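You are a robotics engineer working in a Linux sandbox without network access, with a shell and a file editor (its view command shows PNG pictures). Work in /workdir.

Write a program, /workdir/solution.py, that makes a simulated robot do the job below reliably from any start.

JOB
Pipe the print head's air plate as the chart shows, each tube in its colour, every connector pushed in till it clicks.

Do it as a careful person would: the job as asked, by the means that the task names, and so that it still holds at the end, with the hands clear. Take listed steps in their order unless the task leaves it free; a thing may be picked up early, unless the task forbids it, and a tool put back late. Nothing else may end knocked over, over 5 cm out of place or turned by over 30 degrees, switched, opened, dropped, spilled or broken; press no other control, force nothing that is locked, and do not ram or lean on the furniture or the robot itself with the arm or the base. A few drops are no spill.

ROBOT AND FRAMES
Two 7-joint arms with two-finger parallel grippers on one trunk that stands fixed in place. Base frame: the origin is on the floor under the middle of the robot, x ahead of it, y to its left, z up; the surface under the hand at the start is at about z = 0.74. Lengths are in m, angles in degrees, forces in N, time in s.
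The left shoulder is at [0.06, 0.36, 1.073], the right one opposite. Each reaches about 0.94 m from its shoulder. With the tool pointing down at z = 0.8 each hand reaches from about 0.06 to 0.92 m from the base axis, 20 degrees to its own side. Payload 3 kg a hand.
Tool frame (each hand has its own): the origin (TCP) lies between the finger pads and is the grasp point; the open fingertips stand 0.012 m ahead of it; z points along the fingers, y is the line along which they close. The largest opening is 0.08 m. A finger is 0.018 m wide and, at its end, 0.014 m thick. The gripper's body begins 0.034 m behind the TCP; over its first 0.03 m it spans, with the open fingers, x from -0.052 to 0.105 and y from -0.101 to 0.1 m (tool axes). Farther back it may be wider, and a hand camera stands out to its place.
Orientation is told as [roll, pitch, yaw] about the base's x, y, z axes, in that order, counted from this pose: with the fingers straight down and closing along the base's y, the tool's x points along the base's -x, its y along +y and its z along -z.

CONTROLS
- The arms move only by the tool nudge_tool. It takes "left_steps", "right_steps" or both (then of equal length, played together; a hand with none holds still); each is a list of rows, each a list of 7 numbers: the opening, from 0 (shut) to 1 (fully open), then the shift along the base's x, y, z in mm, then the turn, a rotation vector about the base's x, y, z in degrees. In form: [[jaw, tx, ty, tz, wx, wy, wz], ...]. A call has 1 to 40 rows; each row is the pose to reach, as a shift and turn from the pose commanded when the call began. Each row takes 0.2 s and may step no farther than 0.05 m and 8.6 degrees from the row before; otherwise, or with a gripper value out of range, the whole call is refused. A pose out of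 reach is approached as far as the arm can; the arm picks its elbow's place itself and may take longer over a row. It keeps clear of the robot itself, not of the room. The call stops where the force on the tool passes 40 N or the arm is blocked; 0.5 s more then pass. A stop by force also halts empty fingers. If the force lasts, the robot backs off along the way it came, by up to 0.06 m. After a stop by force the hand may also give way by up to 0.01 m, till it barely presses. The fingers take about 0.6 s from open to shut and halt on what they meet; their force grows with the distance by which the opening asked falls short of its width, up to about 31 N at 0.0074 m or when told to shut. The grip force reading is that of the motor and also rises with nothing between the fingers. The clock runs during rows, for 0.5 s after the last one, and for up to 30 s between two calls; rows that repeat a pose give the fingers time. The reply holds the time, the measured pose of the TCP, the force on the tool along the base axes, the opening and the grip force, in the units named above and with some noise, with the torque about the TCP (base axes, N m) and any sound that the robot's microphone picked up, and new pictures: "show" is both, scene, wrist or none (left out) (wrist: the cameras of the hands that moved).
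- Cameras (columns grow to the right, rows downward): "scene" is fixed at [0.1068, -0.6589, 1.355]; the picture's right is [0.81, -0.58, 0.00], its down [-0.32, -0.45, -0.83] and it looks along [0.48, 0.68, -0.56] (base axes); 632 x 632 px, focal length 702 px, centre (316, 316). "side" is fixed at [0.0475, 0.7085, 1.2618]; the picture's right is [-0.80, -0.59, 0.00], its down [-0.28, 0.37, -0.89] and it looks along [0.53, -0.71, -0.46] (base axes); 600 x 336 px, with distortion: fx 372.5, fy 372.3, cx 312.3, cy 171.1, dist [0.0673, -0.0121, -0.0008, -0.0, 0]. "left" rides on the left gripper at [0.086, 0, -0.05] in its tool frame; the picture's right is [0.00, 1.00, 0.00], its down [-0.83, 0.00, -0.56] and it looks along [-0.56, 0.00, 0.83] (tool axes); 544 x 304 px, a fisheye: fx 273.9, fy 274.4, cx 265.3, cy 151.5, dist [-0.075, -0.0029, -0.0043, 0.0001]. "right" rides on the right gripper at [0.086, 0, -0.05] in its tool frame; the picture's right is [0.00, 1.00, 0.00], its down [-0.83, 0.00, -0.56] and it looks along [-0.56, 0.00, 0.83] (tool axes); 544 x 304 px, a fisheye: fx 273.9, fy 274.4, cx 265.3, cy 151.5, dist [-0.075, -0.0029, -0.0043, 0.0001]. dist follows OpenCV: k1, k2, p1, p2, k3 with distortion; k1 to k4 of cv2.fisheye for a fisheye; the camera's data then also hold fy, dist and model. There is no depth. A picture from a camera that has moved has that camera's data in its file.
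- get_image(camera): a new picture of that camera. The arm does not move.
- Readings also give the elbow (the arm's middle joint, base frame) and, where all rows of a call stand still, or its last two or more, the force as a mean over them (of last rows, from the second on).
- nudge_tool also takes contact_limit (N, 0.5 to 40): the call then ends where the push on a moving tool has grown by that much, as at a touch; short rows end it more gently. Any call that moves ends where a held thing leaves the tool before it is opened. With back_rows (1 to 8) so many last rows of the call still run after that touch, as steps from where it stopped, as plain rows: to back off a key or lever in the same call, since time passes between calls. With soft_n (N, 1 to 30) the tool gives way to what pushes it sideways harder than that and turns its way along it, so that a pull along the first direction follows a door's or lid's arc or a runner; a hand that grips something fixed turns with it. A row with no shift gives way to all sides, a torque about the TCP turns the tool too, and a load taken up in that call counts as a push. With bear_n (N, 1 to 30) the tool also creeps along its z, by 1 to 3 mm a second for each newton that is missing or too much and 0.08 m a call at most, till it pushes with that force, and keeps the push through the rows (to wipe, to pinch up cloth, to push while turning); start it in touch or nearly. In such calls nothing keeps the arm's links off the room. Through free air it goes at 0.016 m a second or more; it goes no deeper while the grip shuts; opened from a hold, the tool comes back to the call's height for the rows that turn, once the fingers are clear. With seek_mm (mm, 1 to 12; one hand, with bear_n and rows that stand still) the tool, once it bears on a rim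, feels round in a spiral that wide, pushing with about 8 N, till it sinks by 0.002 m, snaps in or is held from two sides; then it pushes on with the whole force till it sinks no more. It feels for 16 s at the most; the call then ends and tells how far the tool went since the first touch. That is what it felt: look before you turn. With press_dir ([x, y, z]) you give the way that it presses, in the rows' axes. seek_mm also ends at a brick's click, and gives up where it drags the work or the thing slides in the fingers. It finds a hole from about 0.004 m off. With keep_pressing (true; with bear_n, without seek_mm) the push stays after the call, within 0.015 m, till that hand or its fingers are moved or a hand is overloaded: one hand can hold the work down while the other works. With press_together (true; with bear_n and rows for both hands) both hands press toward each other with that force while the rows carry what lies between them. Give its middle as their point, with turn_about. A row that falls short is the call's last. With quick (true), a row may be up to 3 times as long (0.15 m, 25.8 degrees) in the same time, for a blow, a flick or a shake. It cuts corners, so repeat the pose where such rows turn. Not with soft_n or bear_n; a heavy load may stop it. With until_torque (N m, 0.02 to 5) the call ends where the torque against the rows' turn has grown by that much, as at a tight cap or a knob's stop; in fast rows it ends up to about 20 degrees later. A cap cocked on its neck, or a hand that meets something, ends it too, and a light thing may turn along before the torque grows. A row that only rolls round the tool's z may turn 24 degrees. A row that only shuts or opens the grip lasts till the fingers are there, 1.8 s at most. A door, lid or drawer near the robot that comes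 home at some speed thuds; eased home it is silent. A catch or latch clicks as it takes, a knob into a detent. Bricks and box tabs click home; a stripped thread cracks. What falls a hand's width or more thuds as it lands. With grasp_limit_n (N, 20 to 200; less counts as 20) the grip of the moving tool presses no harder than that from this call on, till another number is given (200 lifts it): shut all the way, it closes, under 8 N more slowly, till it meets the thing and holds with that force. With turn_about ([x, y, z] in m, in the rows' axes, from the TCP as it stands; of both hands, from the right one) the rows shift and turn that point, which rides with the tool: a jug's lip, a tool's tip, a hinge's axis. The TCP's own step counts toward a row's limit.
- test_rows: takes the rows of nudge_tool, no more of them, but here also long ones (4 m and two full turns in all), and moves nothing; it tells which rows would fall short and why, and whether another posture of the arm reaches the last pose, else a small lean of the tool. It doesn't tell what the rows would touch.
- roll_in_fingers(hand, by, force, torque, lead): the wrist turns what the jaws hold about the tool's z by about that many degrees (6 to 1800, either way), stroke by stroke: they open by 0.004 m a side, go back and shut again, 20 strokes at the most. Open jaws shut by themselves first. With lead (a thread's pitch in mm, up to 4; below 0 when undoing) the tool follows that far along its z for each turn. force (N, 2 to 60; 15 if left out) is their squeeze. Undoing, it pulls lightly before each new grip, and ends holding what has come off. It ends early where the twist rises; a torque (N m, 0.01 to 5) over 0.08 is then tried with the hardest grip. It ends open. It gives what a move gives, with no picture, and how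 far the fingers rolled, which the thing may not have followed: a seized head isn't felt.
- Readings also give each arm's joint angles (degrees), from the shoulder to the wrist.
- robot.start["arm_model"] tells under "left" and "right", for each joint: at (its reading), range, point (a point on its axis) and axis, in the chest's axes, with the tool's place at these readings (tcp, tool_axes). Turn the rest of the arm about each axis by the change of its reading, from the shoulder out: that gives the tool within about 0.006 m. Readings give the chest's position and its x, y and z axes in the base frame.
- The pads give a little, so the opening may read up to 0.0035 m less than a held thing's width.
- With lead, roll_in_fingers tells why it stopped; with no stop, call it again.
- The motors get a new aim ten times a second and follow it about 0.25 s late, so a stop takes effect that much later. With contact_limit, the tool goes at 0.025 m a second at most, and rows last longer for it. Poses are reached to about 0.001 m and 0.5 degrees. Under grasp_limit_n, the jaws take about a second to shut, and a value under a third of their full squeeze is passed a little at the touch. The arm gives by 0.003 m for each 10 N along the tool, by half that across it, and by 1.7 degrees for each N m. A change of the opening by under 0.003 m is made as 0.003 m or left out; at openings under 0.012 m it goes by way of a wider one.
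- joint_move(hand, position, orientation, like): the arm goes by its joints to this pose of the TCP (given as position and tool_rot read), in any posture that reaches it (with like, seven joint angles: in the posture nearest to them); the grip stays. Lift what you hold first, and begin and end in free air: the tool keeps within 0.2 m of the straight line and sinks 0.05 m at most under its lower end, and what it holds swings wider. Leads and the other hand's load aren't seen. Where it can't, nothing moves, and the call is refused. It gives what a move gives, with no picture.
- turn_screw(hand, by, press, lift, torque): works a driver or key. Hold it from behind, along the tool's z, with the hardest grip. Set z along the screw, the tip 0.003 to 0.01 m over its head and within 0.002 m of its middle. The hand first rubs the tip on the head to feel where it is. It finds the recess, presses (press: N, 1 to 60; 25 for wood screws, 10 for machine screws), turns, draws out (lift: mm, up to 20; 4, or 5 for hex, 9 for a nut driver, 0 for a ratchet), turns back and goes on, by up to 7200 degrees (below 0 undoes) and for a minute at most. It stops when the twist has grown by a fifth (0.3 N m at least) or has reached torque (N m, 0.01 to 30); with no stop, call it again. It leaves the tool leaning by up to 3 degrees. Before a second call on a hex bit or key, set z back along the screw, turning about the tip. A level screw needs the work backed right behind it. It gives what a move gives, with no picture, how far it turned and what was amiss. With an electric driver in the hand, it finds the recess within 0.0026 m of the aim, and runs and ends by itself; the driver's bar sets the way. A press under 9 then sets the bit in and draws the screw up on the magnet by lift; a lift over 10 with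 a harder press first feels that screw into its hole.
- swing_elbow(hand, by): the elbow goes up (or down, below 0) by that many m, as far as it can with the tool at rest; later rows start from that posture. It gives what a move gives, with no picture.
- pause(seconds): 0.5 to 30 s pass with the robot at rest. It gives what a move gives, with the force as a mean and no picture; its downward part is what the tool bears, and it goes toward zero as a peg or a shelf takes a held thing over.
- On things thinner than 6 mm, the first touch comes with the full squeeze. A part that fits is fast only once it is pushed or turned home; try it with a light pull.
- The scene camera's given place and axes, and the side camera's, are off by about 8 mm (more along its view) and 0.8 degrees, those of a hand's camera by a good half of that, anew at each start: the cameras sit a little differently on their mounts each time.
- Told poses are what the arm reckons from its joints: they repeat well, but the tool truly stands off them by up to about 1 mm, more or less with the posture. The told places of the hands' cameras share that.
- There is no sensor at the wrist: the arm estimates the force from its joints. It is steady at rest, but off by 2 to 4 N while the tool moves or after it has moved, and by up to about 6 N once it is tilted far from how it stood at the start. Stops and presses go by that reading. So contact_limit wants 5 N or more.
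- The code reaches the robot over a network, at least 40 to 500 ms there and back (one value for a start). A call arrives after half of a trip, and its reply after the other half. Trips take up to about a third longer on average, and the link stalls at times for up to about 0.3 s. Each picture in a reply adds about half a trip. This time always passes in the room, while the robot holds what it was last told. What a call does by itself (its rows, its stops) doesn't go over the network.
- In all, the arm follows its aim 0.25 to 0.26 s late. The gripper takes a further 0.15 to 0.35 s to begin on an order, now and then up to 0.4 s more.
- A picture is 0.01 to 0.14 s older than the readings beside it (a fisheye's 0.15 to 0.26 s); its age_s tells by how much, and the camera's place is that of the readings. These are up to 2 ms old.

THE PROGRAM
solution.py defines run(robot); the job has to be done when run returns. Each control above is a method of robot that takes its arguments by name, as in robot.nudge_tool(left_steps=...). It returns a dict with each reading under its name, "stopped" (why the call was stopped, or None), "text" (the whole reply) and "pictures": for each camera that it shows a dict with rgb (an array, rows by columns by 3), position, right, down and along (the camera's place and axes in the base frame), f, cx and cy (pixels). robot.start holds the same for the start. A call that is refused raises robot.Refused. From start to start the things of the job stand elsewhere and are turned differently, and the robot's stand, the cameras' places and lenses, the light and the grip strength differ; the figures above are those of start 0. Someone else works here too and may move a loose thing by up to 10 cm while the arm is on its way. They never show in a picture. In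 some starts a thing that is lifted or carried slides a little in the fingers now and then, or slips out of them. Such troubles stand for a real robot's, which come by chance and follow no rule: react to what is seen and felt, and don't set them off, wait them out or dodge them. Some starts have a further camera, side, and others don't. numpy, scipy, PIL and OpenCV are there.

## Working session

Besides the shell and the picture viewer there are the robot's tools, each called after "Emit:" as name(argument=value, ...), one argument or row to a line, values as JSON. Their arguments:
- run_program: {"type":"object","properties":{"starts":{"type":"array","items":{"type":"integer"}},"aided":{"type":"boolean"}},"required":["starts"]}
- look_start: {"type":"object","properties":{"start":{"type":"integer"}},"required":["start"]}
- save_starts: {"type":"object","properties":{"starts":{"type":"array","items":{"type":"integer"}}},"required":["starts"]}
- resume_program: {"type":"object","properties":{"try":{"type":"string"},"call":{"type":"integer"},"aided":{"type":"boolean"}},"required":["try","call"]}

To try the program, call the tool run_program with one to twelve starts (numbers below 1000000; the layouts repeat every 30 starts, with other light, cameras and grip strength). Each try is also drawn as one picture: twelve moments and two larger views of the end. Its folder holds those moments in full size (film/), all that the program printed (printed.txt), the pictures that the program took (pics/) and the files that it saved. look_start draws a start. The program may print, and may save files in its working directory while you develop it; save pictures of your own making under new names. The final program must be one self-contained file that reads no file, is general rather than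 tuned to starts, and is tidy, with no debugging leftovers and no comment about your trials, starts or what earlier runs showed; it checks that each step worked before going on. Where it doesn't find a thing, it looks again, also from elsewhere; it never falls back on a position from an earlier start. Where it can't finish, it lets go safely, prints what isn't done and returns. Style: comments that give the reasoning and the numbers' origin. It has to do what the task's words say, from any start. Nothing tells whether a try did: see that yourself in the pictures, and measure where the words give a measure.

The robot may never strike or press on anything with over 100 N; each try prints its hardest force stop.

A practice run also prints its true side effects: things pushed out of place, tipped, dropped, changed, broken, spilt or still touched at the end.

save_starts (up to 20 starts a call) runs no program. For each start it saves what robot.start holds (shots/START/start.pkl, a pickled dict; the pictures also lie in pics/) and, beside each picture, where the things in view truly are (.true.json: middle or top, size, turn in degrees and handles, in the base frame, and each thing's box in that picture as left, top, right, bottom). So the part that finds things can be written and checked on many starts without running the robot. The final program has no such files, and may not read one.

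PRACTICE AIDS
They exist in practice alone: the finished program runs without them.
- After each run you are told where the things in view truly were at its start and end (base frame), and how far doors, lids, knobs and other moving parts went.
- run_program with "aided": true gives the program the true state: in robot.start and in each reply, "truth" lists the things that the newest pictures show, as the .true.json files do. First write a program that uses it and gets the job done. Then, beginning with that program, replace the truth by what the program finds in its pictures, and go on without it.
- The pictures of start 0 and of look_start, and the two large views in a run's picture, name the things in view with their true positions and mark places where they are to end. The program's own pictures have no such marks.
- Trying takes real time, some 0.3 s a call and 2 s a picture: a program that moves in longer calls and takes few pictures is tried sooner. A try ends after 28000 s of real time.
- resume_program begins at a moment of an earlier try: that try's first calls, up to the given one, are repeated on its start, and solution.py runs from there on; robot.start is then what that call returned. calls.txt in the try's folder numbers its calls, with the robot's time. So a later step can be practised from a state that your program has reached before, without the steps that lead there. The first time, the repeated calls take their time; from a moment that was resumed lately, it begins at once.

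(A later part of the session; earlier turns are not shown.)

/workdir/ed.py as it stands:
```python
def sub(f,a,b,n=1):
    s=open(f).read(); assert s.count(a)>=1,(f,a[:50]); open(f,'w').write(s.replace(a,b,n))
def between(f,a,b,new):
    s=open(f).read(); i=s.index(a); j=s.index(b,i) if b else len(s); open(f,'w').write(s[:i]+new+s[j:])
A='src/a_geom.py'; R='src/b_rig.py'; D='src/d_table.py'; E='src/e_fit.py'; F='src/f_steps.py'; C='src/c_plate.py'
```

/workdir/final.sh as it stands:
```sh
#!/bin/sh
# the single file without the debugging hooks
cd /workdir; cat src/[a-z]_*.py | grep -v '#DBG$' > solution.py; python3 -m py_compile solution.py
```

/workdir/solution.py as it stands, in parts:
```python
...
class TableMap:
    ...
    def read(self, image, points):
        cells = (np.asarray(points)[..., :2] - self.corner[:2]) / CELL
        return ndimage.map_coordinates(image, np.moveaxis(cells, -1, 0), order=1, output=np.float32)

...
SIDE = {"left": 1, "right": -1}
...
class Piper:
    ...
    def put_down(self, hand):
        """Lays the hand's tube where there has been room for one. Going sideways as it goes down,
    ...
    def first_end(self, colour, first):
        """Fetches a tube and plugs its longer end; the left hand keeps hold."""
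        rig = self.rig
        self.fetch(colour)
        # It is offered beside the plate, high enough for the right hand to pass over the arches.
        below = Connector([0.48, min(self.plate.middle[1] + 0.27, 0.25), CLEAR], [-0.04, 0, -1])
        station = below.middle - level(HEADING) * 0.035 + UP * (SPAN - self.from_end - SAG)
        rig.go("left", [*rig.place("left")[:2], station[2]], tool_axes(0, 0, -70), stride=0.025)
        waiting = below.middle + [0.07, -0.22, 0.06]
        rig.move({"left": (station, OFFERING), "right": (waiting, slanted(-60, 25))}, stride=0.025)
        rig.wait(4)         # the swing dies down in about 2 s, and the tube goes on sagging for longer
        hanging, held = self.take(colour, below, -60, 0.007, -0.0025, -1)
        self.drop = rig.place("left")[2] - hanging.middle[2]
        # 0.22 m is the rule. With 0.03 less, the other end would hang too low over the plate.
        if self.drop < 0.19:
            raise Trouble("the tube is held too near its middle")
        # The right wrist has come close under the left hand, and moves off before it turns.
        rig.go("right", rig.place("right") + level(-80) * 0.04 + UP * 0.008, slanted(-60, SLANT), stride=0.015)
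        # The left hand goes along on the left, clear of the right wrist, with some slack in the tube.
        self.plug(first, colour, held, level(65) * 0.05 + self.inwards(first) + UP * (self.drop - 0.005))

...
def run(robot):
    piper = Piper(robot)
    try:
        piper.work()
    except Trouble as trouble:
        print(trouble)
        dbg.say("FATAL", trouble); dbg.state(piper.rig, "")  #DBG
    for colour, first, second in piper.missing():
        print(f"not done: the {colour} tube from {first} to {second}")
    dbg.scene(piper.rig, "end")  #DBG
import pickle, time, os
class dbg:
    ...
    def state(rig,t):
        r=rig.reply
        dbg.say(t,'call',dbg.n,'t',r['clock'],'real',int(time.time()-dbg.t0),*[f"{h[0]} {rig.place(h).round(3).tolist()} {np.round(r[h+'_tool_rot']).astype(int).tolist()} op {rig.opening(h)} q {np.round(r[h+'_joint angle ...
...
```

View /workdir/v/a.png

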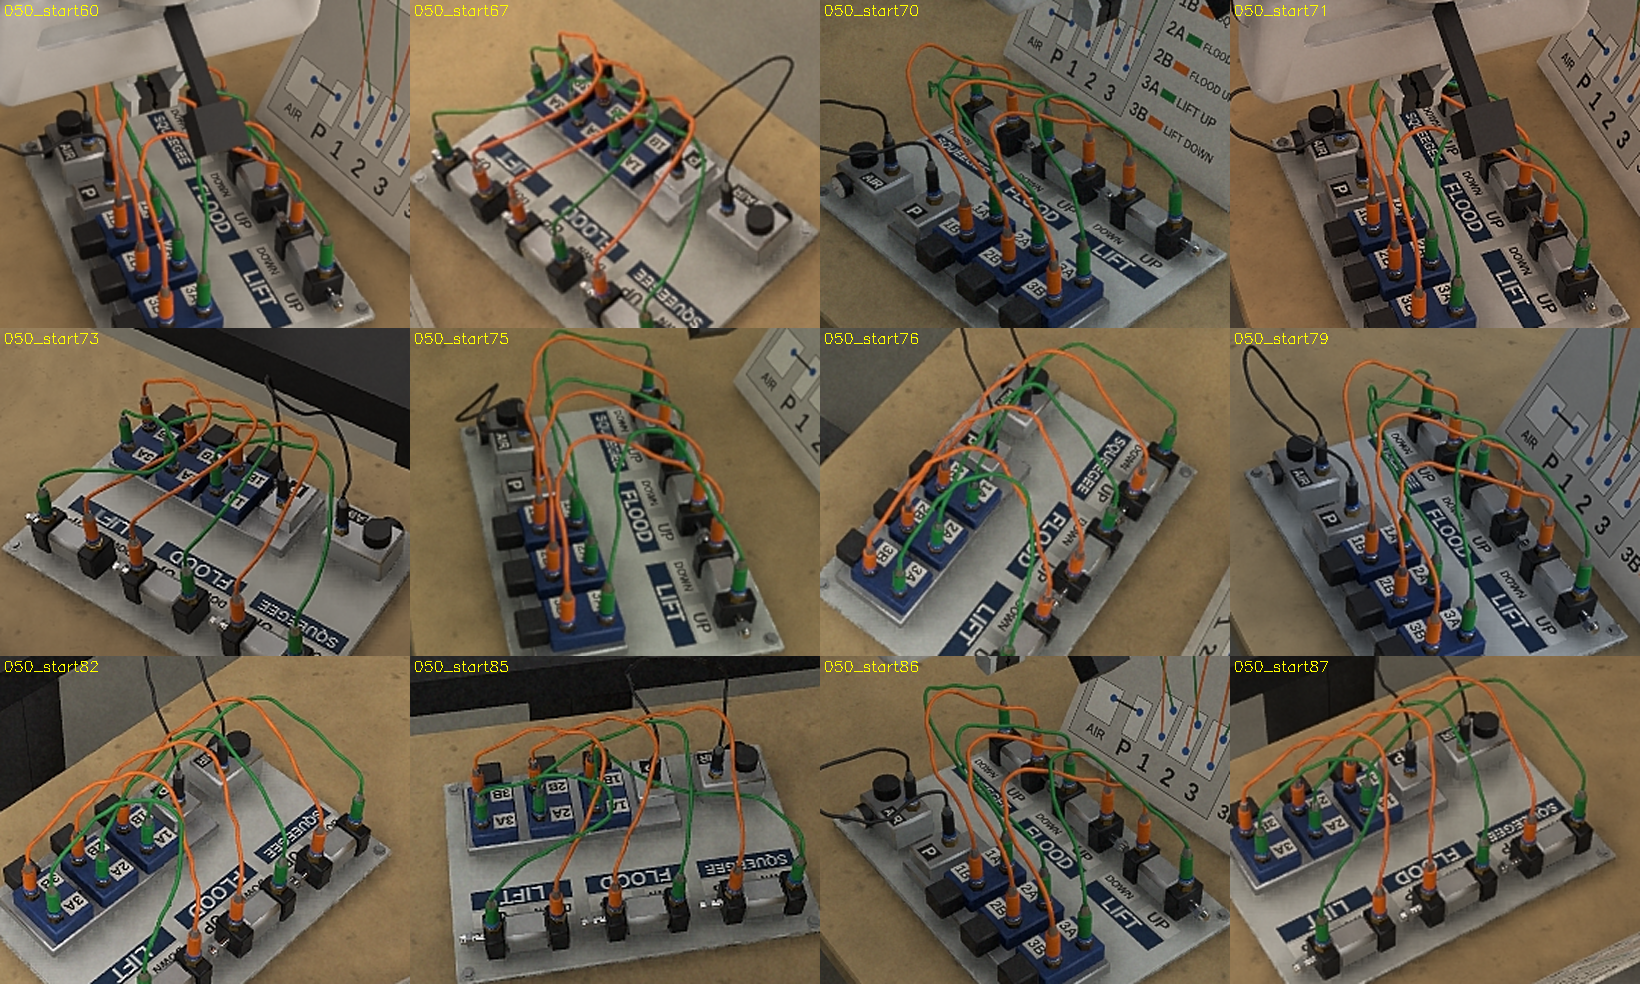

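```bash
cd /workdir && grep -E "==|locate|held [0-9]+ \[[^]]*\] +op|held none|SHORT|OFF" runs/050_start67/log.txt | sed -e 's/\(== [A-Z ]* call [0-9]*\).*/\1/' -e 's/^ *//' -e 's/ op 0.01[12].*//' | grep -v "SHORT right 1$" | cut -c1-110 | tr '\n' '|' | sed 's/|==/\n==/g'; echo; for s in 73 75 79 85; do echo "#$s"; grep -E "locate|held [0-9]+ \[[^]]*\] +op|held none" runs/050_start$s/log.txt | sed -e 's/^ *//' -e 's/ op 0.01[12].*//' | awk '{ if ($1=="held") printf "%s ", $3=="" ? $2 : $2 $3; else printf "L(%s,%s) ", $(NF-1), $NF }'; echo; done
```

```text
== AIR call 24|locate 44 off [-5.9,-5.9,-2.5] tilt [-2.6,0.2] 0.71 0.9 |held none 48 |locate 54 off [0.27,-0.513,-0.546] tilt [-3.6,-0.4] 0.76 0.94 |held none 58 |locate 64 off [-0.02,-0.229,0.171] tilt [-3.5,-0.8] 0.75 0.88 |held 68 [9.8,-3.6] |call 88 OFF right 0.0064 0 [8,32,17,117,44,41,-129]|locate 99 off [5.5,-5.3,-5.8] tilt [-9.9,-3.2] 0.81 0.93 |held none 103 |locate 109 off [2.0,1.5,-1.1] tilt [-8.9,-2.6] 0.77 0.95 |held 113 [9.7,-5.1] 
== SQUEEGEE DOWN call 142|locate 162 off [-3.9,-8.2,-1.6] tilt [-2.6,1.1] 0.99 0.94 |held 166 [8.5,-5.8] |locate 188 off [3.0,-8.3,-1.7] tilt [-11.0,-3.8] 0.99 0.9 |held 192 [9.3,-4.7] |call 213 OFF right 0.0047 0 [-20,35,28,118,32,50,-135]
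== SQUEEGEE UP call 229|locate 249 off [-2.9,-3.2,7.7] tilt [-2.8,0.7] 1.0 0.96 |held 253 [7.5,-6.6] |locate 275 off [5.9,-8.0,7.4] tilt [-9.9,-3.8] 1.0 0.93 |held none 279 |locate 285 off [1.4,1.8,-0.3] tilt [-9.2,-3.4] 1.0 0.93 |held 289 [8.8,-7.7] |locate 295 off [2.3,2.2,-1.8] tilt [-7.8,-2.8] 1.0 0.92 |held none 299 |locate 305 off [0.394,0.171,-0.191] tilt [-6.3,-2.7] 1.0 0.95 |held 309 [5.3,-4.0] 
== FLOOD DOWN call 339|locate 359 off [-4.6,-7.6,-1.5] tilt [-2.9,1.1] 0.99 0.94 |held 363 [8.1,-5.8] |locate 386 off [1.5,-8.4,0.5] tilt [-11.4,-3.2] 1.0 0.88 |held 390 [8.6,-6.2] 
== FLOOD UP call 419|locate 443 off [3.2,-1.9,-11.6] tilt [-1.9,-2.2] 1.0 0.91 |locate 469 off [-11.3,-4.0,1.3] tilt [-5.2,-12.6] 0.99 0.95 |held 473 [7.9,-5.5] |locate 496 off [7.1,-9.6,2.4] tilt [-7.2,-7.2] 1.0 0.91 |held none 500 |locate 506 off [0.927,0.563,-0.389] tilt [-6.2,-7.9] 1.0 0.94 |held 510 [9.1,-4.7] 
== LIFT DOWN call 539|locate 563 off [-1.1,-1.1,-10.6] tilt [1.0,-4.6] 1.0 0.89 |locate 589 off [-10.8,-1.8,2.3] tilt [-10.7,-4.6] 1.0 0.9 |held 593 [9.1,-7.8] |locate 599 off [-0.7,1.8,-1.0] tilt [-11.2,-3.0] 0.99 0.92 |held none 603 |locate 609 off [-0.076,-0.083,0.066] tilt [-11.1,-3.2] 0.98 0.92 |held none 613 |locate 619 off [0.001,-0.138,-0.564] tilt [-11.3,-3.3] 0.99 0.96 |held 623 [8.3,-4.0] |locate 646 off [8.7,-11.0,0.3] tilt [-9.1,-5.2] 0.88 0.87 |held none 650 |locate 656 off [0.367,0.522,-0.488] tilt [-8.6,-6.1] 0.95 0.85 |held 660 [8.6,-5.1] 
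== LIFT UP call 689|locate 713 off [-2.2,-1.7,-10.6] tilt [1.2,-3.5] 0.99 0.85 |locate 739 off [-15.7,0.8,1.4] tilt [-11.3,-3.9] 0.98 0.96 |held 743 [7.7,-5.8] |call 760 OFF right 0.0047 0 [-36,43,38,115,37,17,-104]|locate 772 off [10.1,-12.9,1.7] tilt [-7.9,-5.6] 1.0 0.91 |held none 776 |locate 782 off [0.605,0.325,-0.679] tilt [-7.6,-5.7] 1.0 0.9 |held none 786 |locate 792 off [0.591,1.218,-0.706] tilt [-6.7,-5.6] 1.0 0.93 |held 796 [9.0,-4.7] |
#73
L(0.78,0.87) 51[6.7,-3.3] L(0.79,0.84) none75 L(0.68,0.89) 85[6.5,-5.1] L(0.99,0.86) 138[6.9,-5.9] L(1.0,0.91) 164[9.3,-5.5] L(0.99,0.93) 222[7.4,-5.9] L(1.0,0.93) 248[8.1,-5.9] L(0.99,0.92) 305[8.3,-6.3] L(1.0,0.88) 331[7.8,-5.5] L(1.0,0.95) L(0.97,0.93) 413[6.6,-5.9] L(0.98,0.96) 439[6.4,-4.8] L(1.0,0.98) L(0.98,0.86) 527[10.0,-7.1] L(0.99,0.93) 537[7.1,-5.5] L(0.98,0.86) 563[7.3,-5.1] L(0.98,0.95) L(0.99,0.91) 646[7.3,-5.5] L(0.99,0.81) 672[9.3,-5.5] 
#75
L(0.74,0.92) 47[6.4,-0.6] L(0.68,0.88) 72[7.9,-8.0] L(0.79,0.93) 82[6.0,-10.6] L(0.79,0.92) none91 L(0.73,0.9) 101[8.1,-0.6] L(0.98,0.92) 156[7.9,-5.2] L(1.0,0.96) 190[6.4,-4.4] L(0.99,0.94) 244[7.6,-5.2] L(1.0,0.91) 270[6.7,-4.8] L(0.98,0.93) 322[7.8,-4.4] L(1.0,0.96) 348[7.4,-4.4] L(0.99,0.94) L(0.99,0.93) 430[8.5,-4.8] L(1.0,0.88) 456[6.6,-4.0] L(1.0,0.97) L(0.98,0.93) 539[8.2,-6.0] L(0.94,0.88) 565[6.7,-6.0] L(1.0,0.88) L(0.97,0.96) 649[7.7,-3.2] L(1.0,0.89) 677[5.8,-3.2] 
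#79
L(0.79,0.87) 48[6.1,-1.2] L(0.82,0.92) 75[7.7,-6.1] L(0.99,0.95) 128[7.1,-3.6] L(1.0,0.96) 155[5.9,-2.8] L(1.0,0.96) 209[7.7,-7.0] L(0.99,0.9) 247[7.2,-4.8] L(0.99,0.92) 300[6.5,-4.4] L(1.0,0.91) 327[5.8,-4.8] L(0.99,0.96) L(0.99,0.92) 411[8.6,-5.7] L(1.0,0.89) 438[5.5,-4.8] L(0.99,0.91) L(0.98,0.94) 527[9.4,-7.4] L(0.97,0.95) 537[6.2,-3.6] L(0.98,0.89) L(0.94,0.91) 574[8.4,-5.7] L(0.97,0.88) L(0.98,0.93) 662[7.3,-4.0] L(0.92,0.8) 696[6.4,-3.6] 
#85
L(0.8,0.91) 51[6.8,-2.9] L(0.81,0.86) none75 L(0.75,0.86) none84 L(0.81,0.89) 94[9.0,-6.2] L(0.99,0.92) 148[7.9,-3.6] L(1.0,0.94) 174[7.0,-3.3] L(1.0,0.91) 228[7.7,-6.2] L(1.0,0.93) 254[6.7,-4.4] L(0.99,0.91) 307[8.0,-5.5] L(0.93,0.9) 333[6.5,-3.6] L(1.0,0.92) L(0.99,0.94) 416[8.9,-5.1] L(1.0,0.92) 442[6.4,-4.0] L(0.99,0.93) L(0.99,0.97) 524[7.9,-5.5] L(0.98,0.85) 557[6.8,-6.2] L(0.99,0.9) L(0.97,0.93) 644[6.9,-4.0] L(0.99,0.8) 670[6.0,-3.3] 
```

```bash
cd /workdir && python3 - <<'E'
from ed import *
sub(F,'''dbg.state(piper.rig, "")  #DBG
    for colour''','''dbg.state(piper.rig, "")  #DBG
        for hand in filter(piper.holds, SIDE):
            with contextlib.suppress(Trouble):
                piper.put_down(hand)
    for colour''')
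sub(F,"# 0.22 m is the rule. With 0.03 less, the other end would hang too low over the plate.","# The hold leaves 0.22 m. With 0.03 m less, the other end would hang too low over the plate.")
E
./final.sh; wc -l solution.py; awk 'length>120{print FILENAME": "FNR}' solution.py; grep -nE "dbg|pickle|open\(|truth|DBG|import" solution.py; python3 - <<'E'
import ast,builtins
t=ast.parse(open('/workdir/solution.py').read())
names=[n for n in ast.walk(t) if isinstance(n,ast.Name)]
load={n.id for n in names if isinstance(n.ctx,ast.Load)}|{n.attr for n in ast.walk(t) if isinstance(n,ast.Attribute)}
store={n.id for n in names if isinstance(n.ctx,ast.Store)}|{n.name for n in ast.walk(t) if isinstance(n,(ast.FunctionDef,ast.ClassDef))}
args={a.arg for n in ast.walk(t) if isinstance(n,ast.arguments) for a in n.args+n.kwonlyargs+([n.kwarg] if n.kwarg else [])}
print('unused',store-load); print('undefined',{n.id for n in names if isinstance(n.ctx,ast.Load)}-store-args-set(dir(builtins)))
E
sed -n '/def withdraw/,/def lay_aside/p;/def recover/,$p' solution.py; sed -n '/^class TableMap/,/def read/p' solution.py
```

```text
1295 solution.py
8:import contextlib
10:import cv2
11:import numpy as np
12:from scipy import ndimage
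13:from scipy.optimize import least_squares
14:from scipy.spatial.transform import Rotation
unused {'_', 'run', '__init__'}
undefined {'contextlib', 'cv2', 'ndimage', 'trouble', 'np', 'refusal', 'least_squares', 'Rotation'}
    def withdraw(self, bearing):
        """The right hand lets go of a connector at a port and leaves on a bearing."""
        rig = self.rig
        rig.set_jaw("right", 0.022)
        rig.go("right", rig.place("right") + level(bearing) * 0.035 + UP * 0.02, stride=0.005, contact_limit=10)
        if bearing < -110:
            # The left end of the gripper's body lies 6 cm deep in the last arch, and would hook it in rising.
            rig.go("right", rig.place("right") + level(-50) * 0.055 + UP * 0.012, stride=0.005, contact_limit=10)
        self.feel_out("right", [0, -0.03, 0.05], slanted(-85, 25))

    def lay_aside(self, first, second):
    def recover(self, ports, afresh):
        """Frees the hands after a failed step. Unless the tube is to be picked up afresh, one of them
        keeps it: the left hand, or the right one if it is nowhere plugged in."""
        rig, plugged = self.rig, self.seated.keys() & ports
        keepers = list(SIDE) if not plugged else ["left"] if plugged == {ports[0]} and not afresh else []
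        # A tube may hang from one hand to the other, so that only one order frees them.
        for order in (("left", "right"), ("right", "left"), ("left", "right")):
            with contextlib.suppress(Trouble):
                holding = [hand for hand in keepers if self.holds(hand)]
                if "right" in holding and rig.place("right")[2] < CLEAR:
                    rise = UP * (CLEAR - rig.place("right")[2])
                    rig.move({hand: (rig.place(hand) + rise, None) for hand in holding}, stride=0.005, contact_limit=30)
                for hand in order:
                    if hand not in holding[:1]:
                        self.let_go(hand)
                if holding and afresh:
                    self.put_down(holding[0])
                return
            if plugged:
                keepers = []
        raise Trouble("the hands could not be freed")

    def inspect(self):
        """After a connector was heard to pop out: a port whose collar shows bare is to be done again."""
        rig, count = self.rig, len(self.seated)
        for x, y, yaw in ((0, -0.08, 90), (-0.03, 0.0, 30), (0, 0.08, 90)):
            axes = tool_axes(0, 30, yaw)
            rig.go("right", view_of(self.plate.at(x, y), 0.3, axes), axes, hold=2)
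            picture = rig.look("right")
            for name, port in list(self.seated.items()):
                if find_collar(picture, port, 0.003) is not None:
                    del self.seated[name]
        if len(self.seated) == count:
            print("a connector was heard to come loose, but every port is still taken")
        self.park("right")
        rig.popped = False

    def missing(self):
        return [tube for tube in CHART if not self.seated.keys() >= set(tube[1:])]

    def work(self):
        """Fits the tubes in turn, with up to eight goes at each."""
        self.survey()
        goes = dict.fromkeys(CHART, 0)
        while tube := next((tube for tube in self.missing() if goes[tube] < 8), None):
            goes[tube] += 1
            try:
                self.pipe(*tube)
            except Trouble as trouble:
                print(f"{tube[1]} to {tube[2]}: {trouble}")
                self.recover(tube[1:], afresh=goes[tube] % 2 == 0)
            if self.rig.popped and not any(map(self.holds, SIDE)):
                self.inspect()


def run(robot):
    piper = Piper(robot)
    try:
        piper.work()
    except Trouble as trouble:
        print(trouble)
        for hand in filter(piper.holds, SIDE):
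            with contextlib.suppress(Trouble):
                piper.put_down(hand)
    for colour, first, second in piper.missing():
        print(f"not done: the {colour} tube from {first} to {second}")
class TableMap:
    """What one picture shows of the table round a place, as seen from straight above."""

    def __init__(self, picture, middle, half):
        grid = level_grid([middle[0], middle[1], TABLE + 0.004], half, CELL)
        self.corner, self.seen = grid[0, 0], picture.shows(grid)
        rgb = picture.sample(grid)
        # The table is what most of the picture's warm pixels have in common.
        warm = self.seen & (rgb[..., 0] > 1.25 * rgb[..., 2])
        top = np.median(rgb[warm if warm.any() else self.seen], axis=0)
        self.like, self.ridge = {}, {}
        for colour in ("black", "green", "orange"):
            self.like[colour] = likeness(rgb, colour, top.mean()) * self.seen
            # A soft lens blends a thin tube with the table, so its scale begins nearer the table's own
            # tint. The ridge is bright on thin lines of the colour and dark on areas of it.
            faint = likeness(rgb, colour, top.mean(), 0.7 * tint(top, colour, top.mean())) * self.seen
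            self.ridge[colour] = faint - cv2.morphologyEx(faint, cv2.MORPH_OPEN, np.ones((9, 9)))
        # A green tube's dark edges would pass for black.
        self.ridge["black"] *= 1 - 0.7 * cv2.dilate(self.like["green"], np.ones((5, 5)))
        ratio = np.log((cv2.GaussianBlur(rgb, (0, 0), 1.5) + 2) / (top + 2))
        # A shadow dims all three colours alike and by less than half.
        self.foreign = (np.ptp(ratio, axis=-1) > 0.2) | (ratio.mean(axis=-1) < -0.6)
        self.bulk = cv2.morphologyEx(self.foreign.astype(np.uint8), cv2.MORPH_OPEN, np.ones((21, 21))) & self.seen

    def read(self, image, points):
```

Emit:
run_program(
  starts=[91,92,93,94,96,98,99,102,104,107,110,111],
)

```text
start 91: the program ran to its end; ended at 1459 s after 675 calls; force stops 0; side effects: none; picture: runs/051_start91/film.png
truly, at the start (base frame, m): black air tube middle [0.376, 0.256, 0.743]; black tube connector middle [0.34, 0.158, 0.746], turned 10.0 degrees; black tube connector middle [0.379, 0.152, 0.746], turned 160.0 degrees; green air tube middle [0.658, 0.222, 0.745]; green tube connector middle [0.695, 0.126, 0.746], turned 34.0 degrees; green tube connector middle [0.73, 0.145, 0.746], turned 34.0 degrees; orange air tube middle [0.608, 0.259, 0.743]; orange tube connector middle [0.549, 0.173, 0.746], turned 11.0 degrees; orange tube connector middle [0.586, 0.157, 0.746], turned 24.0 degrees; green air tube middle [0.389, -0.473, 0.743]; green tube connector middle [0.344, -0.378, 0.746], turned 43.0 degrees; green tube connector middle [0.383, -0.368, 0.746], turned -177.0 degrees; orange air tube middle [0.498, -0.482, 0.743]; orange tube connector middle [0.488, -0.377, 0.746], turned 98.0 degrees; orange tube connector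 middle [0.528, -0.381, 0.746], turned 13.0 degrees; green air tube middle [0.503, 0.249, 0.743]
truly, at the end (base frame, m): black air tube middle [0.395, -0.036, 0.867]; black tube connector middle [0.456, -0.075, 0.81], turned -43.0 degrees; black tube connector middle [0.454, -0.004, 0.81], turned -55.0 degrees; green air tube middle [0.51, -0.028, 0.861]; green tube connector middle [0.607, 0.04, 0.81], turned 61.0 degrees; green tube connector middle [0.48, -0.144, 0.81], turned 126.0 degrees; orange air tube middle [0.5, -0.051, 0.879]; orange tube connector middle [0.607, -0.024, 0.809], turned 53.0 degrees; orange tube connector middle [0.443, -0.143, 0.81], turned 87.0 degrees; green air tube middle [0.537, -0.219, 0.881]; green tube connector middle [0.607, -0.268, 0.809], turned 87.0 degrees; green tube connector middle [0.48, -0.269, 0.81], turned 121.0 degrees; orange air tube middle [0.504, -0.132, 0.876]; orange tube connector middle [0.607, -0.146, 0.809], turned 70.0 degrees; orange tube connector middle [0.443, -0.206, 0.811], turned 105.0 degrees; green air tube middle [0.511, -0.105, 0.876]

start 92: the program ran to its end; ended at 1410 s after 665 calls; force stops 0; side effects: none; picture: runs/051_start92/film.png
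truly, at the start (base frame, m): black air tube middle [0.371, 0.271, 0.743]; black tube connector middle [0.331, 0.174, 0.746], turned 8.0 degrees; black tube connector middle [0.37, 0.166, 0.746], turned 158.0 degrees; green air tube middle [0.663, 0.336, 0.745]; green tube connector middle [0.624, 0.243, 0.746], turned -29.0 degrees; green tube connector middle [0.663, 0.234, 0.747], turned -38.0 degrees; orange air tube middle [0.557, 0.268, 0.743]; orange tube connector middle [0.526, 0.168, 0.746], turned 16.0 degrees; orange tube connector middle [0.566, 0.165, 0.746], turned 12.0 degrees; green air tube middle [0.423, -0.457, 0.743]; green tube connector middle [0.407, -0.354, 0.746], turned 26.0 degrees; green tube connector middle [0.447, -0.355, 0.746], turned 166.0 degrees; orange air tube middle [0.544, -0.439, 0.743]; orange tube connector middle [0.488, -0.35, 0.746], turned 124.0 degrees; orange tube connector middle [0.526, -0.336, 0.746], turned 39.0 degrees; green air tube middle [0.452, 0.302, 0.743]
truly, at the end (base frame, m): black air tube middle [0.396, 0.029, 0.881]; black tube connector middle [0.455, -0.025, 0.81], turned -54.0 degrees; black tube connector middle [0.453, 0.046, 0.81], turned -62.0 degrees; green air tube middle [0.512, -0.053, 0.875]; green tube connector middle [0.48, -0.155, 0.81], turned -57.0 degrees; green tube connector middle [0.607, -0.032, 0.809], turned -111.0 degrees; orange air tube middle [0.502, -0.002, 0.881]; orange tube connector middle [0.443, -0.094, 0.809], turned -96.0 degrees; orange tube connector middle [0.607, 0.026, 0.809], turned -112.0 degrees; green air tube middle [0.537, -0.169, 0.881]; green tube connector middle [0.607, -0.218, 0.81], turned 87.0 degrees; green tube connector middle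 [0.48, -0.218, 0.809], turned 120.0 degrees; orange air tube middle [0.507, -0.08, 0.875]; orange tube connector middle [0.607, -0.096, 0.81], turned 71.0 degrees; orange tube connector middle [0.443, -0.156, 0.809], turned 97.0 degrees; green air tube middle [0.511, 0.026, 0.877]

start 93: the program ran to its end; ended at 1511 s after 651 calls; force stops 0; side effects: none; picture: runs/051_start93/film.png
truly, at the start (base frame, m): black air tube middle [0.468, 0.395, 0.743]; black tube connector middle [0.436, 0.296, 0.746], turned 12.0 degrees; black tube connector middle [0.476, 0.291, 0.746], turned 163.0 degrees; green air tube middle [0.756, 0.37, 0.743]; green tube connector middle [0.711, 0.275, 0.746], turned 4.0 degrees; green tube connector middle [0.75, 0.265, 0.746], turned 155.0 degrees; orange air tube middle [0.654, 0.419, 0.743]; orange tube connector middle [0.63, 0.317, 0.746], turned 25.0 degrees; orange tube connector middle [0.669, 0.316, 0.746], turned 25.0 degrees; green air tube middle [0.558, -0.347, 0.744]; green tube connector middle [0.52, -0.243, 0.746], turned 18.0 degrees; green tube connector middle [0.561, -0.25, 0.747], turned -159.0 degrees; orange air tube middle [0.608, -0.335, 0.744]; orange tube connector middle [0.6, -0.234, 0.746], turned 169.0 degrees; orange tube connector middle [0.642, -0.232, 0.746], turned 169.0 degrees; green air tube middle [0.588, 0.404, 0.743]
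truly, at the end (base frame, m): black air tube middle [0.496, 0.129, 0.881]; black tube connector middle [0.555, 0.075, 0.81], turned -49.0 degrees; black tube connector middle [0.553, 0.146, 0.81], turned -58.0 degrees; green air tube middle [0.609, 0.037, 0.876]; green tube connector middle [0.707, 0.068, 0.809], turned 52.0 degrees; green tube connector middle [0.58, -0.056, 0.809], turned 124.0 degrees; orange air tube middle [0.602, 0.096, 0.884]; orange tube connector middle [0.707, 0.126, 0.81], turned 52.0 degrees; orange tube connector middle [0.543, 0.006, 0.81], turned 86.0 degrees; green air tube middle [0.638, -0.071, 0.885]; green tube connector middle [0.707, -0.118, 0.81], turned 79.0 degrees; green tube connector middle [0.58, -0.118, 0.809], turned 110.0 degrees; orange air tube middle [0.605, 0.017, 0.877]; orange tube connector middle [0.543, -0.056, 0.81], turned -93.0 degrees; orange tube connector middle [0.707, 0.004, 0.809], turned -100.0 degrees; green air tube middle [0.613, 0.125, 0.878]

start 94: the program ran to its end; ended at 1545 s after 659 calls; force stops 0; side effects: none; picture: runs/051_start94/film.png
truly, at the start (base frame, m): black air tube middle [0.376, 0.266, 0.743]; black tube connector middle [0.381, 0.162, 0.746], turned 137.0 degrees; black tube connector middle [0.419, 0.171, 0.746], turned -177.0 degrees; green air tube middle [0.819, 0.228, 0.743]; green tube connector middle [0.742, 0.158, 0.746], turned -18.0 degrees; green tube connector middle [0.774, 0.134, 0.746], turned 133.0 degrees; orange air tube middle [0.632, 0.258, 0.743]; orange tube connector middle [0.583, 0.165, 0.746], turned 11.0 degrees; orange tube connector middle [0.622, 0.154, 0.746], turned 11.0 degrees; green air tube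 middle [0.398, -0.439, 0.743]; green tube connector middle [0.378, -0.337, 0.746], turned 29.0 degrees; green tube connector middle [0.418, -0.337, 0.746], turned 169.0 degrees; orange air tube middle [0.588, -0.502, 0.743]; orange tube connector middle [0.523, -0.42, 0.746], turned 131.0 degrees; orange tube connector middle [0.558, -0.402, 0.746], turned 46.0 degrees; green air tube middle [0.53, 0.28, 0.743]
truly, at the end (base frame, m): black air tube middle [0.449, -0.038, 0.871]; black tube connector middle [0.504, -0.004, 0.809], turned 106.0 degrees; black tube connector middle [0.506, -0.075, 0.81], turned 126.0 degrees; green air tube middle [0.561, -0.106, 0.874]; green tube connector middle [0.53, -0.206, 0.809], turned -56.0 degrees; green tube connector middle [0.657, -0.082, 0.809], turned -111.0 degrees; orange air tube middle [0.552, -0.051, 0.879]; orange tube connector middle [0.493, -0.144, 0.809], turned -97.0 degrees; orange tube connector middle [0.657, -0.024, 0.809], turned -117.0 degrees; green air tube middle [0.585, -0.219, 0.883]; green tube connector middle [0.657, -0.268, 0.809], turned 89.0 degrees; green tube connector middle [0.53, -0.268, 0.81], turned 121.0 degrees; orange air tube middle [0.556, -0.13, 0.874]; orange tube connector middle [0.657, -0.146, 0.811], turned 74.0 degrees; orange tube connector middle [0.493, -0.206, 0.809], turned 111.0 degrees; green air tube middle [0.561, -0.024, 0.875]

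start 96: the program ran to its end; ended at 1525 s after 659 calls; force stops 1, the hardest at 40 N; side effects: none; picture: runs/051_start96/film.png
truly, at the start (base frame, m): black air tube middle [0.392, 0.297, 0.744]; black tube connector middle [0.323, 0.218, 0.746], turned -34.0 degrees; black tube connector middle [0.357, 0.2, 0.746], turned -30.0 degrees; green air tube middle [0.647, 0.28, 0.743]; green tube connector middle [0.626, 0.178, 0.746], turned 19.0 degrees; green tube connector middle [0.666, 0.178, 0.746], turned 170.0 degrees; orange air tube middle [0.552, 0.311, 0.743]; orange tube connector middle [0.499, 0.221, 0.746], turned 8.0 degrees; orange tube connector middle [0.536, 0.208, 0.746], turned 8.0 degrees; green air tube middle [0.373, -0.453, 0.745]; green tube connector middle [0.313, -0.366, 0.746], turned -157.0 degrees; green tube connector middle [0.356, -0.35, 0.746], turned -160.0 degrees; orange air tube middle [0.411, -0.452, 0.745]; orange tube connector middle [0.426, -0.347, 0.746], turned -17.0 degrees; orange tube connector middle [0.458, -0.362, 0.746], turned -18.0 degrees; green air tube middle [0.434, 0.326, 0.743]
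truly, at the end (base frame, m): black air tube middle [0.37, 0.005, 0.893]; black tube connector middle [0.406, -0.025, 0.81], turned -54.0 degrees; black tube connector middle [0.404, 0.046, 0.809], turned -58.0 degrees; green air tube middle [0.459, -0.057, 0.876]; green tube connector middle [0.43, -0.156, 0.809], turned -56.0 degrees; green tube connector middle [0.556, -0.032, 0.81], turned -119.0 degrees; orange air tube middle [0.451, -0.002, 0.881]; orange tube connector middle [0.393, -0.094, 0.809], turned -96.0 degrees; orange tube connector middle [0.557, 0.026, 0.809], turned -113.0 degrees; green air tube middle [0.489, -0.168, 0.88]; green tube connector middle [0.557, -0.218, 0.809], turned 81.0 degrees; green tube connector middle [0.43, -0.218, 0.809], turned 105.0 degrees; orange air tube middle [0.455, -0.084, 0.877]; orange tube connector middle [0.393, -0.156, 0.81], turned -89.0 degrees; orange tube connector middle [0.557, -0.096, 0.809], turned -111.0 degrees; green air tube middle [0.463, 0.025, 0.878]

start 98: the program ran to its end; ended at 1681 s after 651 calls; force stops 0; side effects: none; picture: runs/051_start98/film.png
truly, at the start (base frame, m): black air tube middle [0.351, 0.256, 0.743]; black tube connector middle [0.322, 0.156, 0.746], turned 14.0 degrees; black tube connector middle [0.362, 0.152, 0.746], turned 165.0 degrees; green air tube middle [0.683, 0.229, 0.743]; green tube connector middle [0.662, 0.127, 0.746], turned 19.0 degrees; green tube connector middle [0.702, 0.126, 0.746], turned 169.0 degrees; orange air tube middle [0.59, 0.217, 0.743]; orange tube connector middle [0.54, 0.126, 0.746], turned 9.0 degrees; orange tube connector middle [0.578, 0.113, 0.746], turned 9.0 degrees; green air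 tube middle [0.414, -0.496, 0.744]; green tube connector middle [0.342, -0.42, 0.746], turned 33.0 degrees; green tube connector middle [0.376, -0.398, 0.746], turned 34.0 degrees; orange air tube middle [0.467, -0.481, 0.743]; orange tube connector middle [0.455, -0.377, 0.746], turned 148.0 degrees; orange tube connector middle [0.495, -0.38, 0.746], turned 13.0 degrees; green air tube middle [0.439, 0.269, 0.743]
truly, at the end (base frame, m): black air tube middle [0.349, -0.04, 0.87]; black tube connector middle [0.404, -0.004, 0.809], turned 105.0 degrees; black tube connector middle [0.406, -0.075, 0.81], turned 126.0 degrees; green air tube middle [0.463, -0.108, 0.877]; green tube connector middle [0.43, -0.206, 0.809], turned -56.0 degrees; green tube connector middle [0.557, -0.082, 0.809], turned -117.0 degrees; orange air tube middle [0.452, -0.048, 0.879]; orange tube connector middle [0.393, -0.143, 0.81], turned -93.0 degrees; orange tube connector middle [0.557, -0.024, 0.809], turned -116.0 degrees; green air tube middle [0.488, -0.219, 0.881]; green tube connector middle [0.557, -0.268, 0.809], turned 78.0 degrees; green tube connector middle [0.43, -0.268, 0.81], turned 113.0 degrees; orange air tube middle [0.455, -0.135, 0.878]; orange tube connector middle [0.393, -0.206, 0.81], turned -85.0 degrees; orange tube connector middle [0.557, -0.146, 0.809], turned -109.0 degrees; green air tube middle [0.463, -0.024, 0.878]

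start 99: the program ran to its end; ended at 1538 s after 683 calls; force stops 0; side effects: none; picture: runs/051_start99/film.png
truly, at the start (base frame, m): black air tube middle [0.337, 0.242, 0.743]; black tube connector middle [0.339, 0.138, 0.746], turned 31.0 degrees; black tube connector middle [0.378, 0.146, 0.746], turned -178.0 degrees; green air tube middle [0.656, 0.275, 0.743]; green tube connector middle [0.625, 0.175, 0.746], turned 13.0 degrees; green tube connector middle [0.664, 0.17, 0.746], turned 163.0 degrees; orange air tube middle [0.517, 0.25, 0.745]; orange tube connector middle [0.54, 0.144, 0.746], turned 23.0 degrees; orange tube connector middle [0.578, 0.167, 0.746], turned 29.0 degrees; green air tube middle [0.39, -0.498, 0.743]; green tube connector middle [0.388, -0.393, 0.746], turned 19.0 degrees; green tube connector middle [0.428, -0.4, 0.746], turned 159.0 degrees; orange air tube middle [0.504, -0.47, 0.743]; orange tube connector middle [0.475, -0.369, 0.746], turned 108.0 degrees; orange tube connector middle [0.515, -0.366, 0.746], turned 24.0 degrees; green air tube middle [0.491, 0.273, 0.747]
truly, at the end (base frame, m): black air tube middle [0.397, -0.039, 0.867]; black tube connector middle [0.454, -0.004, 0.81], turned 107.0 degrees; black tube connector middle [0.456, -0.075, 0.811], turned 126.0 degrees; green air tube middle [0.51, -0.021, 0.872]; green tube connector middle [0.48, -0.143, 0.81], turned -54.0 degrees; green tube connector middle [0.607, 0.04, 0.809], turned -112.0 degrees; orange air tube middle [0.501, -0.052, 0.88]; orange tube connector middle [0.607, -0.024, 0.809], turned 54.0 degrees; orange tube connector middle [0.443, -0.143, 0.81], turned 86.0 degrees; green air tube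 middle [0.539, -0.219, 0.881]; green tube connector middle [0.607, -0.268, 0.809], turned 78.0 degrees; green tube connector middle [0.48, -0.268, 0.809], turned 115.0 degrees; orange air tube middle [0.508, -0.132, 0.878]; orange tube connector middle [0.607, -0.146, 0.809], turned 71.0 degrees; orange tube connector middle [0.443, -0.206, 0.809], turned 111.0 degrees; green air tube middle [0.51, -0.107, 0.878]

start 102: the program ran to its end; ended at 1416 s after 659 calls; force stops 0; side effects: none; picture: runs/051_start102/film.png
truly, at the start (base frame, m): black air tube middle [0.332, 0.255, 0.743]; black tube connector middle [0.369, 0.157, 0.746], turned -152.0 degrees; black tube connector middle [0.403, 0.178, 0.746], turned -152.0 degrees; green air tube middle [0.686, 0.227, 0.743]; green tube connector middle [0.619, 0.146, 0.746], turned -10.0 degrees; green tube connector middle [0.654, 0.127, 0.746], turned 141.0 degrees; orange air tube middle [0.589, 0.239, 0.743]; orange tube connector middle [0.534, 0.15, 0.746], turned 7.0 degrees; orange tube connector middle [0.571, 0.136, 0.746], turned 7.0 degrees; green air tube middle [0.406, -0.5, 0.743]; green tube connector middle [0.369, -0.402, 0.746], turned 38.0 degrees; green tube connector middle [0.409, -0.396, 0.746], turned 178.0 degrees; orange air tube middle [0.545, -0.46, 0.743]; orange tube connector middle [0.499, -0.366, 0.746], turned 119.0 degrees; orange tube connector middle [0.537, -0.356, 0.746], turned 34.0 degrees; green air tube middle [0.457, 0.216, 0.743]
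truly, at the end (base frame, m): black air tube middle [0.399, -0.04, 0.869]; black tube connector middle [0.454, -0.004, 0.809], turned 105.0 degrees; black tube connector middle [0.456, -0.075, 0.81], turned 126.0 degrees; green air tube middle [0.516, -0.037, 0.862]; green tube connector middle [0.607, 0.04, 0.81], turned 50.0 degrees; green tube connector middle [0.48, -0.144, 0.81], turned 128.0 degrees; orange air tube middle [0.502, -0.055, 0.882]; orange tube connector middle [0.443, -0.144, 0.809], turned -97.0 degrees; orange tube connector middle [0.607, -0.024, 0.81], turned -115.0 degrees; green air tube middle [0.537, -0.219, 0.883]; green tube connector middle [0.607, -0.268, 0.809], turned 84.0 degrees; green tube connector middle [0.48, -0.268, 0.809], turned 106.0 degrees; orange air tube middle [0.507, -0.133, 0.879]; orange tube connector middle [0.607, -0.146, 0.809], turned 74.0 degrees; orange tube connector middle [0.443, -0.206, 0.809], turned 111.0 degrees; green air tube middle [0.512, -0.109, 0.879]

start 104: the program ran to its end; ended at 2175 s after 1174 calls; force stops 0; side effects: none; picture: runs/051_start104/film.png
truly, at the start (base frame, m): black air tube middle [0.408, 0.275, 0.743]; black tube connector middle [0.427, 0.172, 0.746], turned 41.0 degrees; black tube connector middle [0.464, 0.187, 0.746], turned -169.0 degrees; green air tube middle [0.667, 0.332, 0.743]; green tube connector middle [0.66, 0.228, 0.746], turned 26.0 degrees; green tube connector middle [0.7, 0.233, 0.746], turned 177.0 degrees; orange air tube middle [0.586, 0.301, 0.743]; orange tube connector middle [0.578, 0.197, 0.746], turned 34.0 degrees; orange tube connector middle [0.618, 0.202, 0.746], turned 34.0 degrees; green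 air tube middle [0.431, -0.462, 0.743]; green tube connector middle [0.43, -0.357, 0.746], turned 18.0 degrees; green tube connector middle [0.469, -0.364, 0.746], turned 159.0 degrees; orange air tube middle [0.55, -0.412, 0.743]; orange tube connector middle [0.528, -0.309, 0.746], turned 105.0 degrees; orange tube connector middle [0.568, -0.308, 0.746], turned 20.0 degrees; green air tube middle [0.522, 0.286, 0.743]
truly, at the end (base frame, m): black air tube middle [0.461, 0.029, 0.894]; black tube connector middle [0.505, -0.025, 0.81], turned -55.0 degrees; black tube connector middle [0.503, 0.046, 0.81], turned -59.0 degrees; green air tube middle [0.559, -0.057, 0.873]; green tube connector middle [0.53, -0.156, 0.81], turned -53.0 degrees; green tube connector middle [0.657, -0.032, 0.809], turned -117.0 degrees; orange air tube middle [0.551, 0.0, 0.88]; orange tube connector middle [0.493, -0.093, 0.81], turned -94.0 degrees; orange tube connector middle [0.657, 0.026, 0.81], turned -111.0 degrees; green air tube middle [0.589, -0.168, 0.879]; green tube connector middle [0.657, -0.218, 0.809], turned 81.0 degrees; green tube connector middle [0.53, -0.218, 0.809], turned 104.0 degrees; orange air tube middle [0.556, -0.08, 0.873]; orange tube connector middle [0.657, -0.096, 0.809], turned 72.0 degrees; orange tube connector middle [0.493, -0.156, 0.809], turned 97.0 degrees; green air tube middle [0.562, 0.026, 0.877]

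start 107: the program ran to its end; ended at 1498 s after 660 calls; force stops 1, the hardest at 40 N; side effects: none; picture: runs/051_start107/film.png
truly, at the start (base frame, m): black air tube middle [0.322, 0.236, 0.743]; black tube connector middle [0.309, 0.133, 0.746], turned 23.0 degrees; black tube connector middle [0.349, 0.135, 0.746], turned 174.0 degrees; green air tube middle [0.559, 0.244, 0.743]; green tube connector middle [0.569, 0.139, 0.746], turned 35.0 degrees; green tube connector middle [0.607, 0.15, 0.746], turned -174.0 degrees; orange air tube middle [0.498, 0.221, 0.743]; orange tube connector middle [0.483, 0.117, 0.746], turned 41.0 degrees; orange tube connector middle [0.523, 0.119, 0.746], turned 56.0 degrees; green air tube middle [0.365, -0.478, 0.743]; green tube connector middle [0.351, -0.374, 0.746], turned 25.0 degrees; green tube connector middle [0.391, -0.376, 0.746], turned 165.0 degrees; orange air tube middle [0.479, -0.506, 0.743]; orange tube connector middle [0.444, -0.408, 0.746], turned 112.0 degrees; orange tube connector middle [0.484, -0.402, 0.746], turned 27.0 degrees; green air tube middle [0.443, 0.269, 0.743]
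truly, at the end (base frame, m): black air tube middle [0.348, -0.04, 0.867]; black tube connector middle [0.404, -0.004, 0.81], turned 111.0 degrees; black tube connector middle [0.406, -0.075, 0.81], turned 126.0 degrees; green air tube middle [0.46, -0.108, 0.876]; green tube connector middle [0.43, -0.206, 0.809], turned -56.0 degrees; green tube connector middle [0.557, -0.082, 0.81], turned -112.0 degrees; orange air tube middle [0.453, -0.051, 0.883]; orange tube connector middle [0.393, -0.143, 0.81], turned -96.0 degrees; orange tube connector middle [0.557, -0.024, 0.809], turned -114.0 degrees; green air tube middle [0.488, -0.219, 0.881]; green tube connector middle [0.557, -0.268, 0.809], turned 77.0 degrees; green tube connector middle [0.43, -0.268, 0.809], turned 107.0 degrees; orange air tube middle [0.457, -0.131, 0.875]; orange tube connector middle [0.557, -0.146, 0.809], turned 72.0 degrees; orange tube connector middle [0.393, -0.206, 0.809], turned 112.0 degrees; green air tube middle [0.462, -0.025, 0.878]

start 110: the program ran to its end; ended at 1619 s after 762 calls; force stops 0; side effects: none; picture: runs/051_start110/film.png
truly, at the start (base frame, m): black air tube middle [0.487, 0.388, 0.743]; black tube connector middle [0.44, 0.295, 0.746], turned 3.0 degrees; black tube connector middle [0.478, 0.284, 0.746], turned 154.0 degrees; green air tube middle [0.843, 0.292, 0.743]; green tube connector middle [0.782, 0.207, 0.746], turned -6.0 degrees; green tube connector middle [0.818, 0.19, 0.746], turned 145.0 degrees; orange air tube middle [0.633, 0.428, 0.743]; orange tube connector middle [0.644, 0.324, 0.746], turned 45.0 degrees; orange tube connector middle [0.682, 0.336, 0.746], turned 45.0 degrees; green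 air tube middle [0.527, -0.379, 0.743]; green tube connector middle [0.519, -0.275, 0.746], turned 22.0 degrees; green tube connector middle [0.558, -0.279, 0.746], turned 163.0 degrees; orange air tube middle [0.613, -0.331, 0.744]; orange tube connector middle [0.594, -0.221, 0.746], turned 13.0 degrees; orange tube connector middle [0.636, -0.236, 0.747], turned -24.0 degrees; green air tube middle [0.573, 0.373, 0.743]
truly, at the end (base frame, m): black air tube middle [0.497, 0.115, 0.871]; black tube connector middle [0.556, 0.075, 0.809], turned -53.0 degrees; black tube connector middle [0.554, 0.146, 0.81], turned -59.0 degrees; green air tube middle [0.61, 0.043, 0.874]; green tube connector middle [0.58, -0.056, 0.81], turned -55.0 degrees; green tube connector middle [0.707, 0.068, 0.81], turned -117.0 degrees; orange air tube middle [0.601, 0.099, 0.881]; orange tube connector middle [0.543, 0.006, 0.809], turned -97.0 degrees; orange tube connector middle [0.707, 0.126, 0.809], turned -115.0 degrees; green air tube middle [0.645, -0.052, 0.868]; green tube connector middle [0.58, -0.117, 0.81], turned -73.0 degrees; green tube connector middle [0.707, -0.117, 0.81], turned -112.0 degrees; orange air tube middle [0.607, 0.02, 0.873]; orange tube connector middle [0.707, 0.004, 0.809], turned 75.0 degrees; orange tube connector middle [0.543, -0.056, 0.809], turned 99.0 degrees; green air tube middle [0.612, 0.125, 0.877]

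start 111: the program ran to its end; ended at 1538 s after 675 calls; force stops 1, the hardest at 61 N; side effects: none; picture: runs/051_start111/film.png
truly, at the start (base frame, m): black air tube middle [0.362, 0.268, 0.743]; black tube connector middle [0.375, 0.164, 0.746], turned 37.0 degrees; black tube connector middle [0.413, 0.177, 0.746], turned -172.0 degrees; green air tube middle [0.69, 0.299, 0.743]; green tube connector middle [0.666, 0.197, 0.746], turned 17.0 degrees; green tube connector middle [0.706, 0.196, 0.746], turned 167.0 degrees; orange air tube middle [0.577, 0.33, 0.743]; orange tube connector middle [0.533, 0.235, 0.746], turned 14.0 degrees; orange tube connector middle [0.572, 0.226, 0.746], turned 14.0 degrees; green air tube middle [0.383, -0.446, 0.743]; green tube connector middle [0.399, -0.342, 0.746], turned 9.0 degrees; green tube connector middle [0.437, -0.356, 0.746], turned 149.0 degrees; orange air tube middle [0.525, -0.44, 0.743]; orange tube connector middle [0.502, -0.338, 0.746], turned 105.0 degrees; orange tube connector middle [0.542, -0.336, 0.746], turned 21.0 degrees; green air tube middle [0.461, 0.28, 0.743]
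truly, at the end (base frame, m): black air tube middle [0.397, 0.013, 0.865]; black tube connector middle [0.454, 0.046, 0.809], turned 106.0 degrees; black tube connector middle [0.456, -0.025, 0.81], turned 125.0 degrees; green air tube middle [0.512, -0.057, 0.877]; green tube connector middle [0.48, -0.156, 0.809], turned -53.0 degrees; green tube connector middle [0.607, -0.032, 0.81], turned -115.0 degrees; orange air tube middle [0.503, -0.002, 0.884]; orange tube connector middle [0.443, -0.093, 0.811], turned -93.0 degrees; orange tube connector middle [0.607, 0.026, 0.809], turned -113.0 degrees; green air tube middle [0.545, -0.153, 0.871]; green tube connector middle [0.48, -0.217, 0.81], turned -77.0 degrees; green tube connector middle [0.607, -0.217, 0.81], turned -115.0 degrees; orange air tube middle [0.507, -0.082, 0.877]; orange tube connector middle [0.607, -0.096, 0.809], turned 72.0 degrees; orange tube connector middle [0.443, -0.156, 0.81], turned 109.0 degrees; green air tube middle [0.512, 0.024, 0.877]
SQUEEGEE UP to 1B: a move was stopped: stopped in row 1 (left hand): the force on the tool passed its limit at 61 N (the readings are from after the stop); the commanded pose is now the measured one
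```

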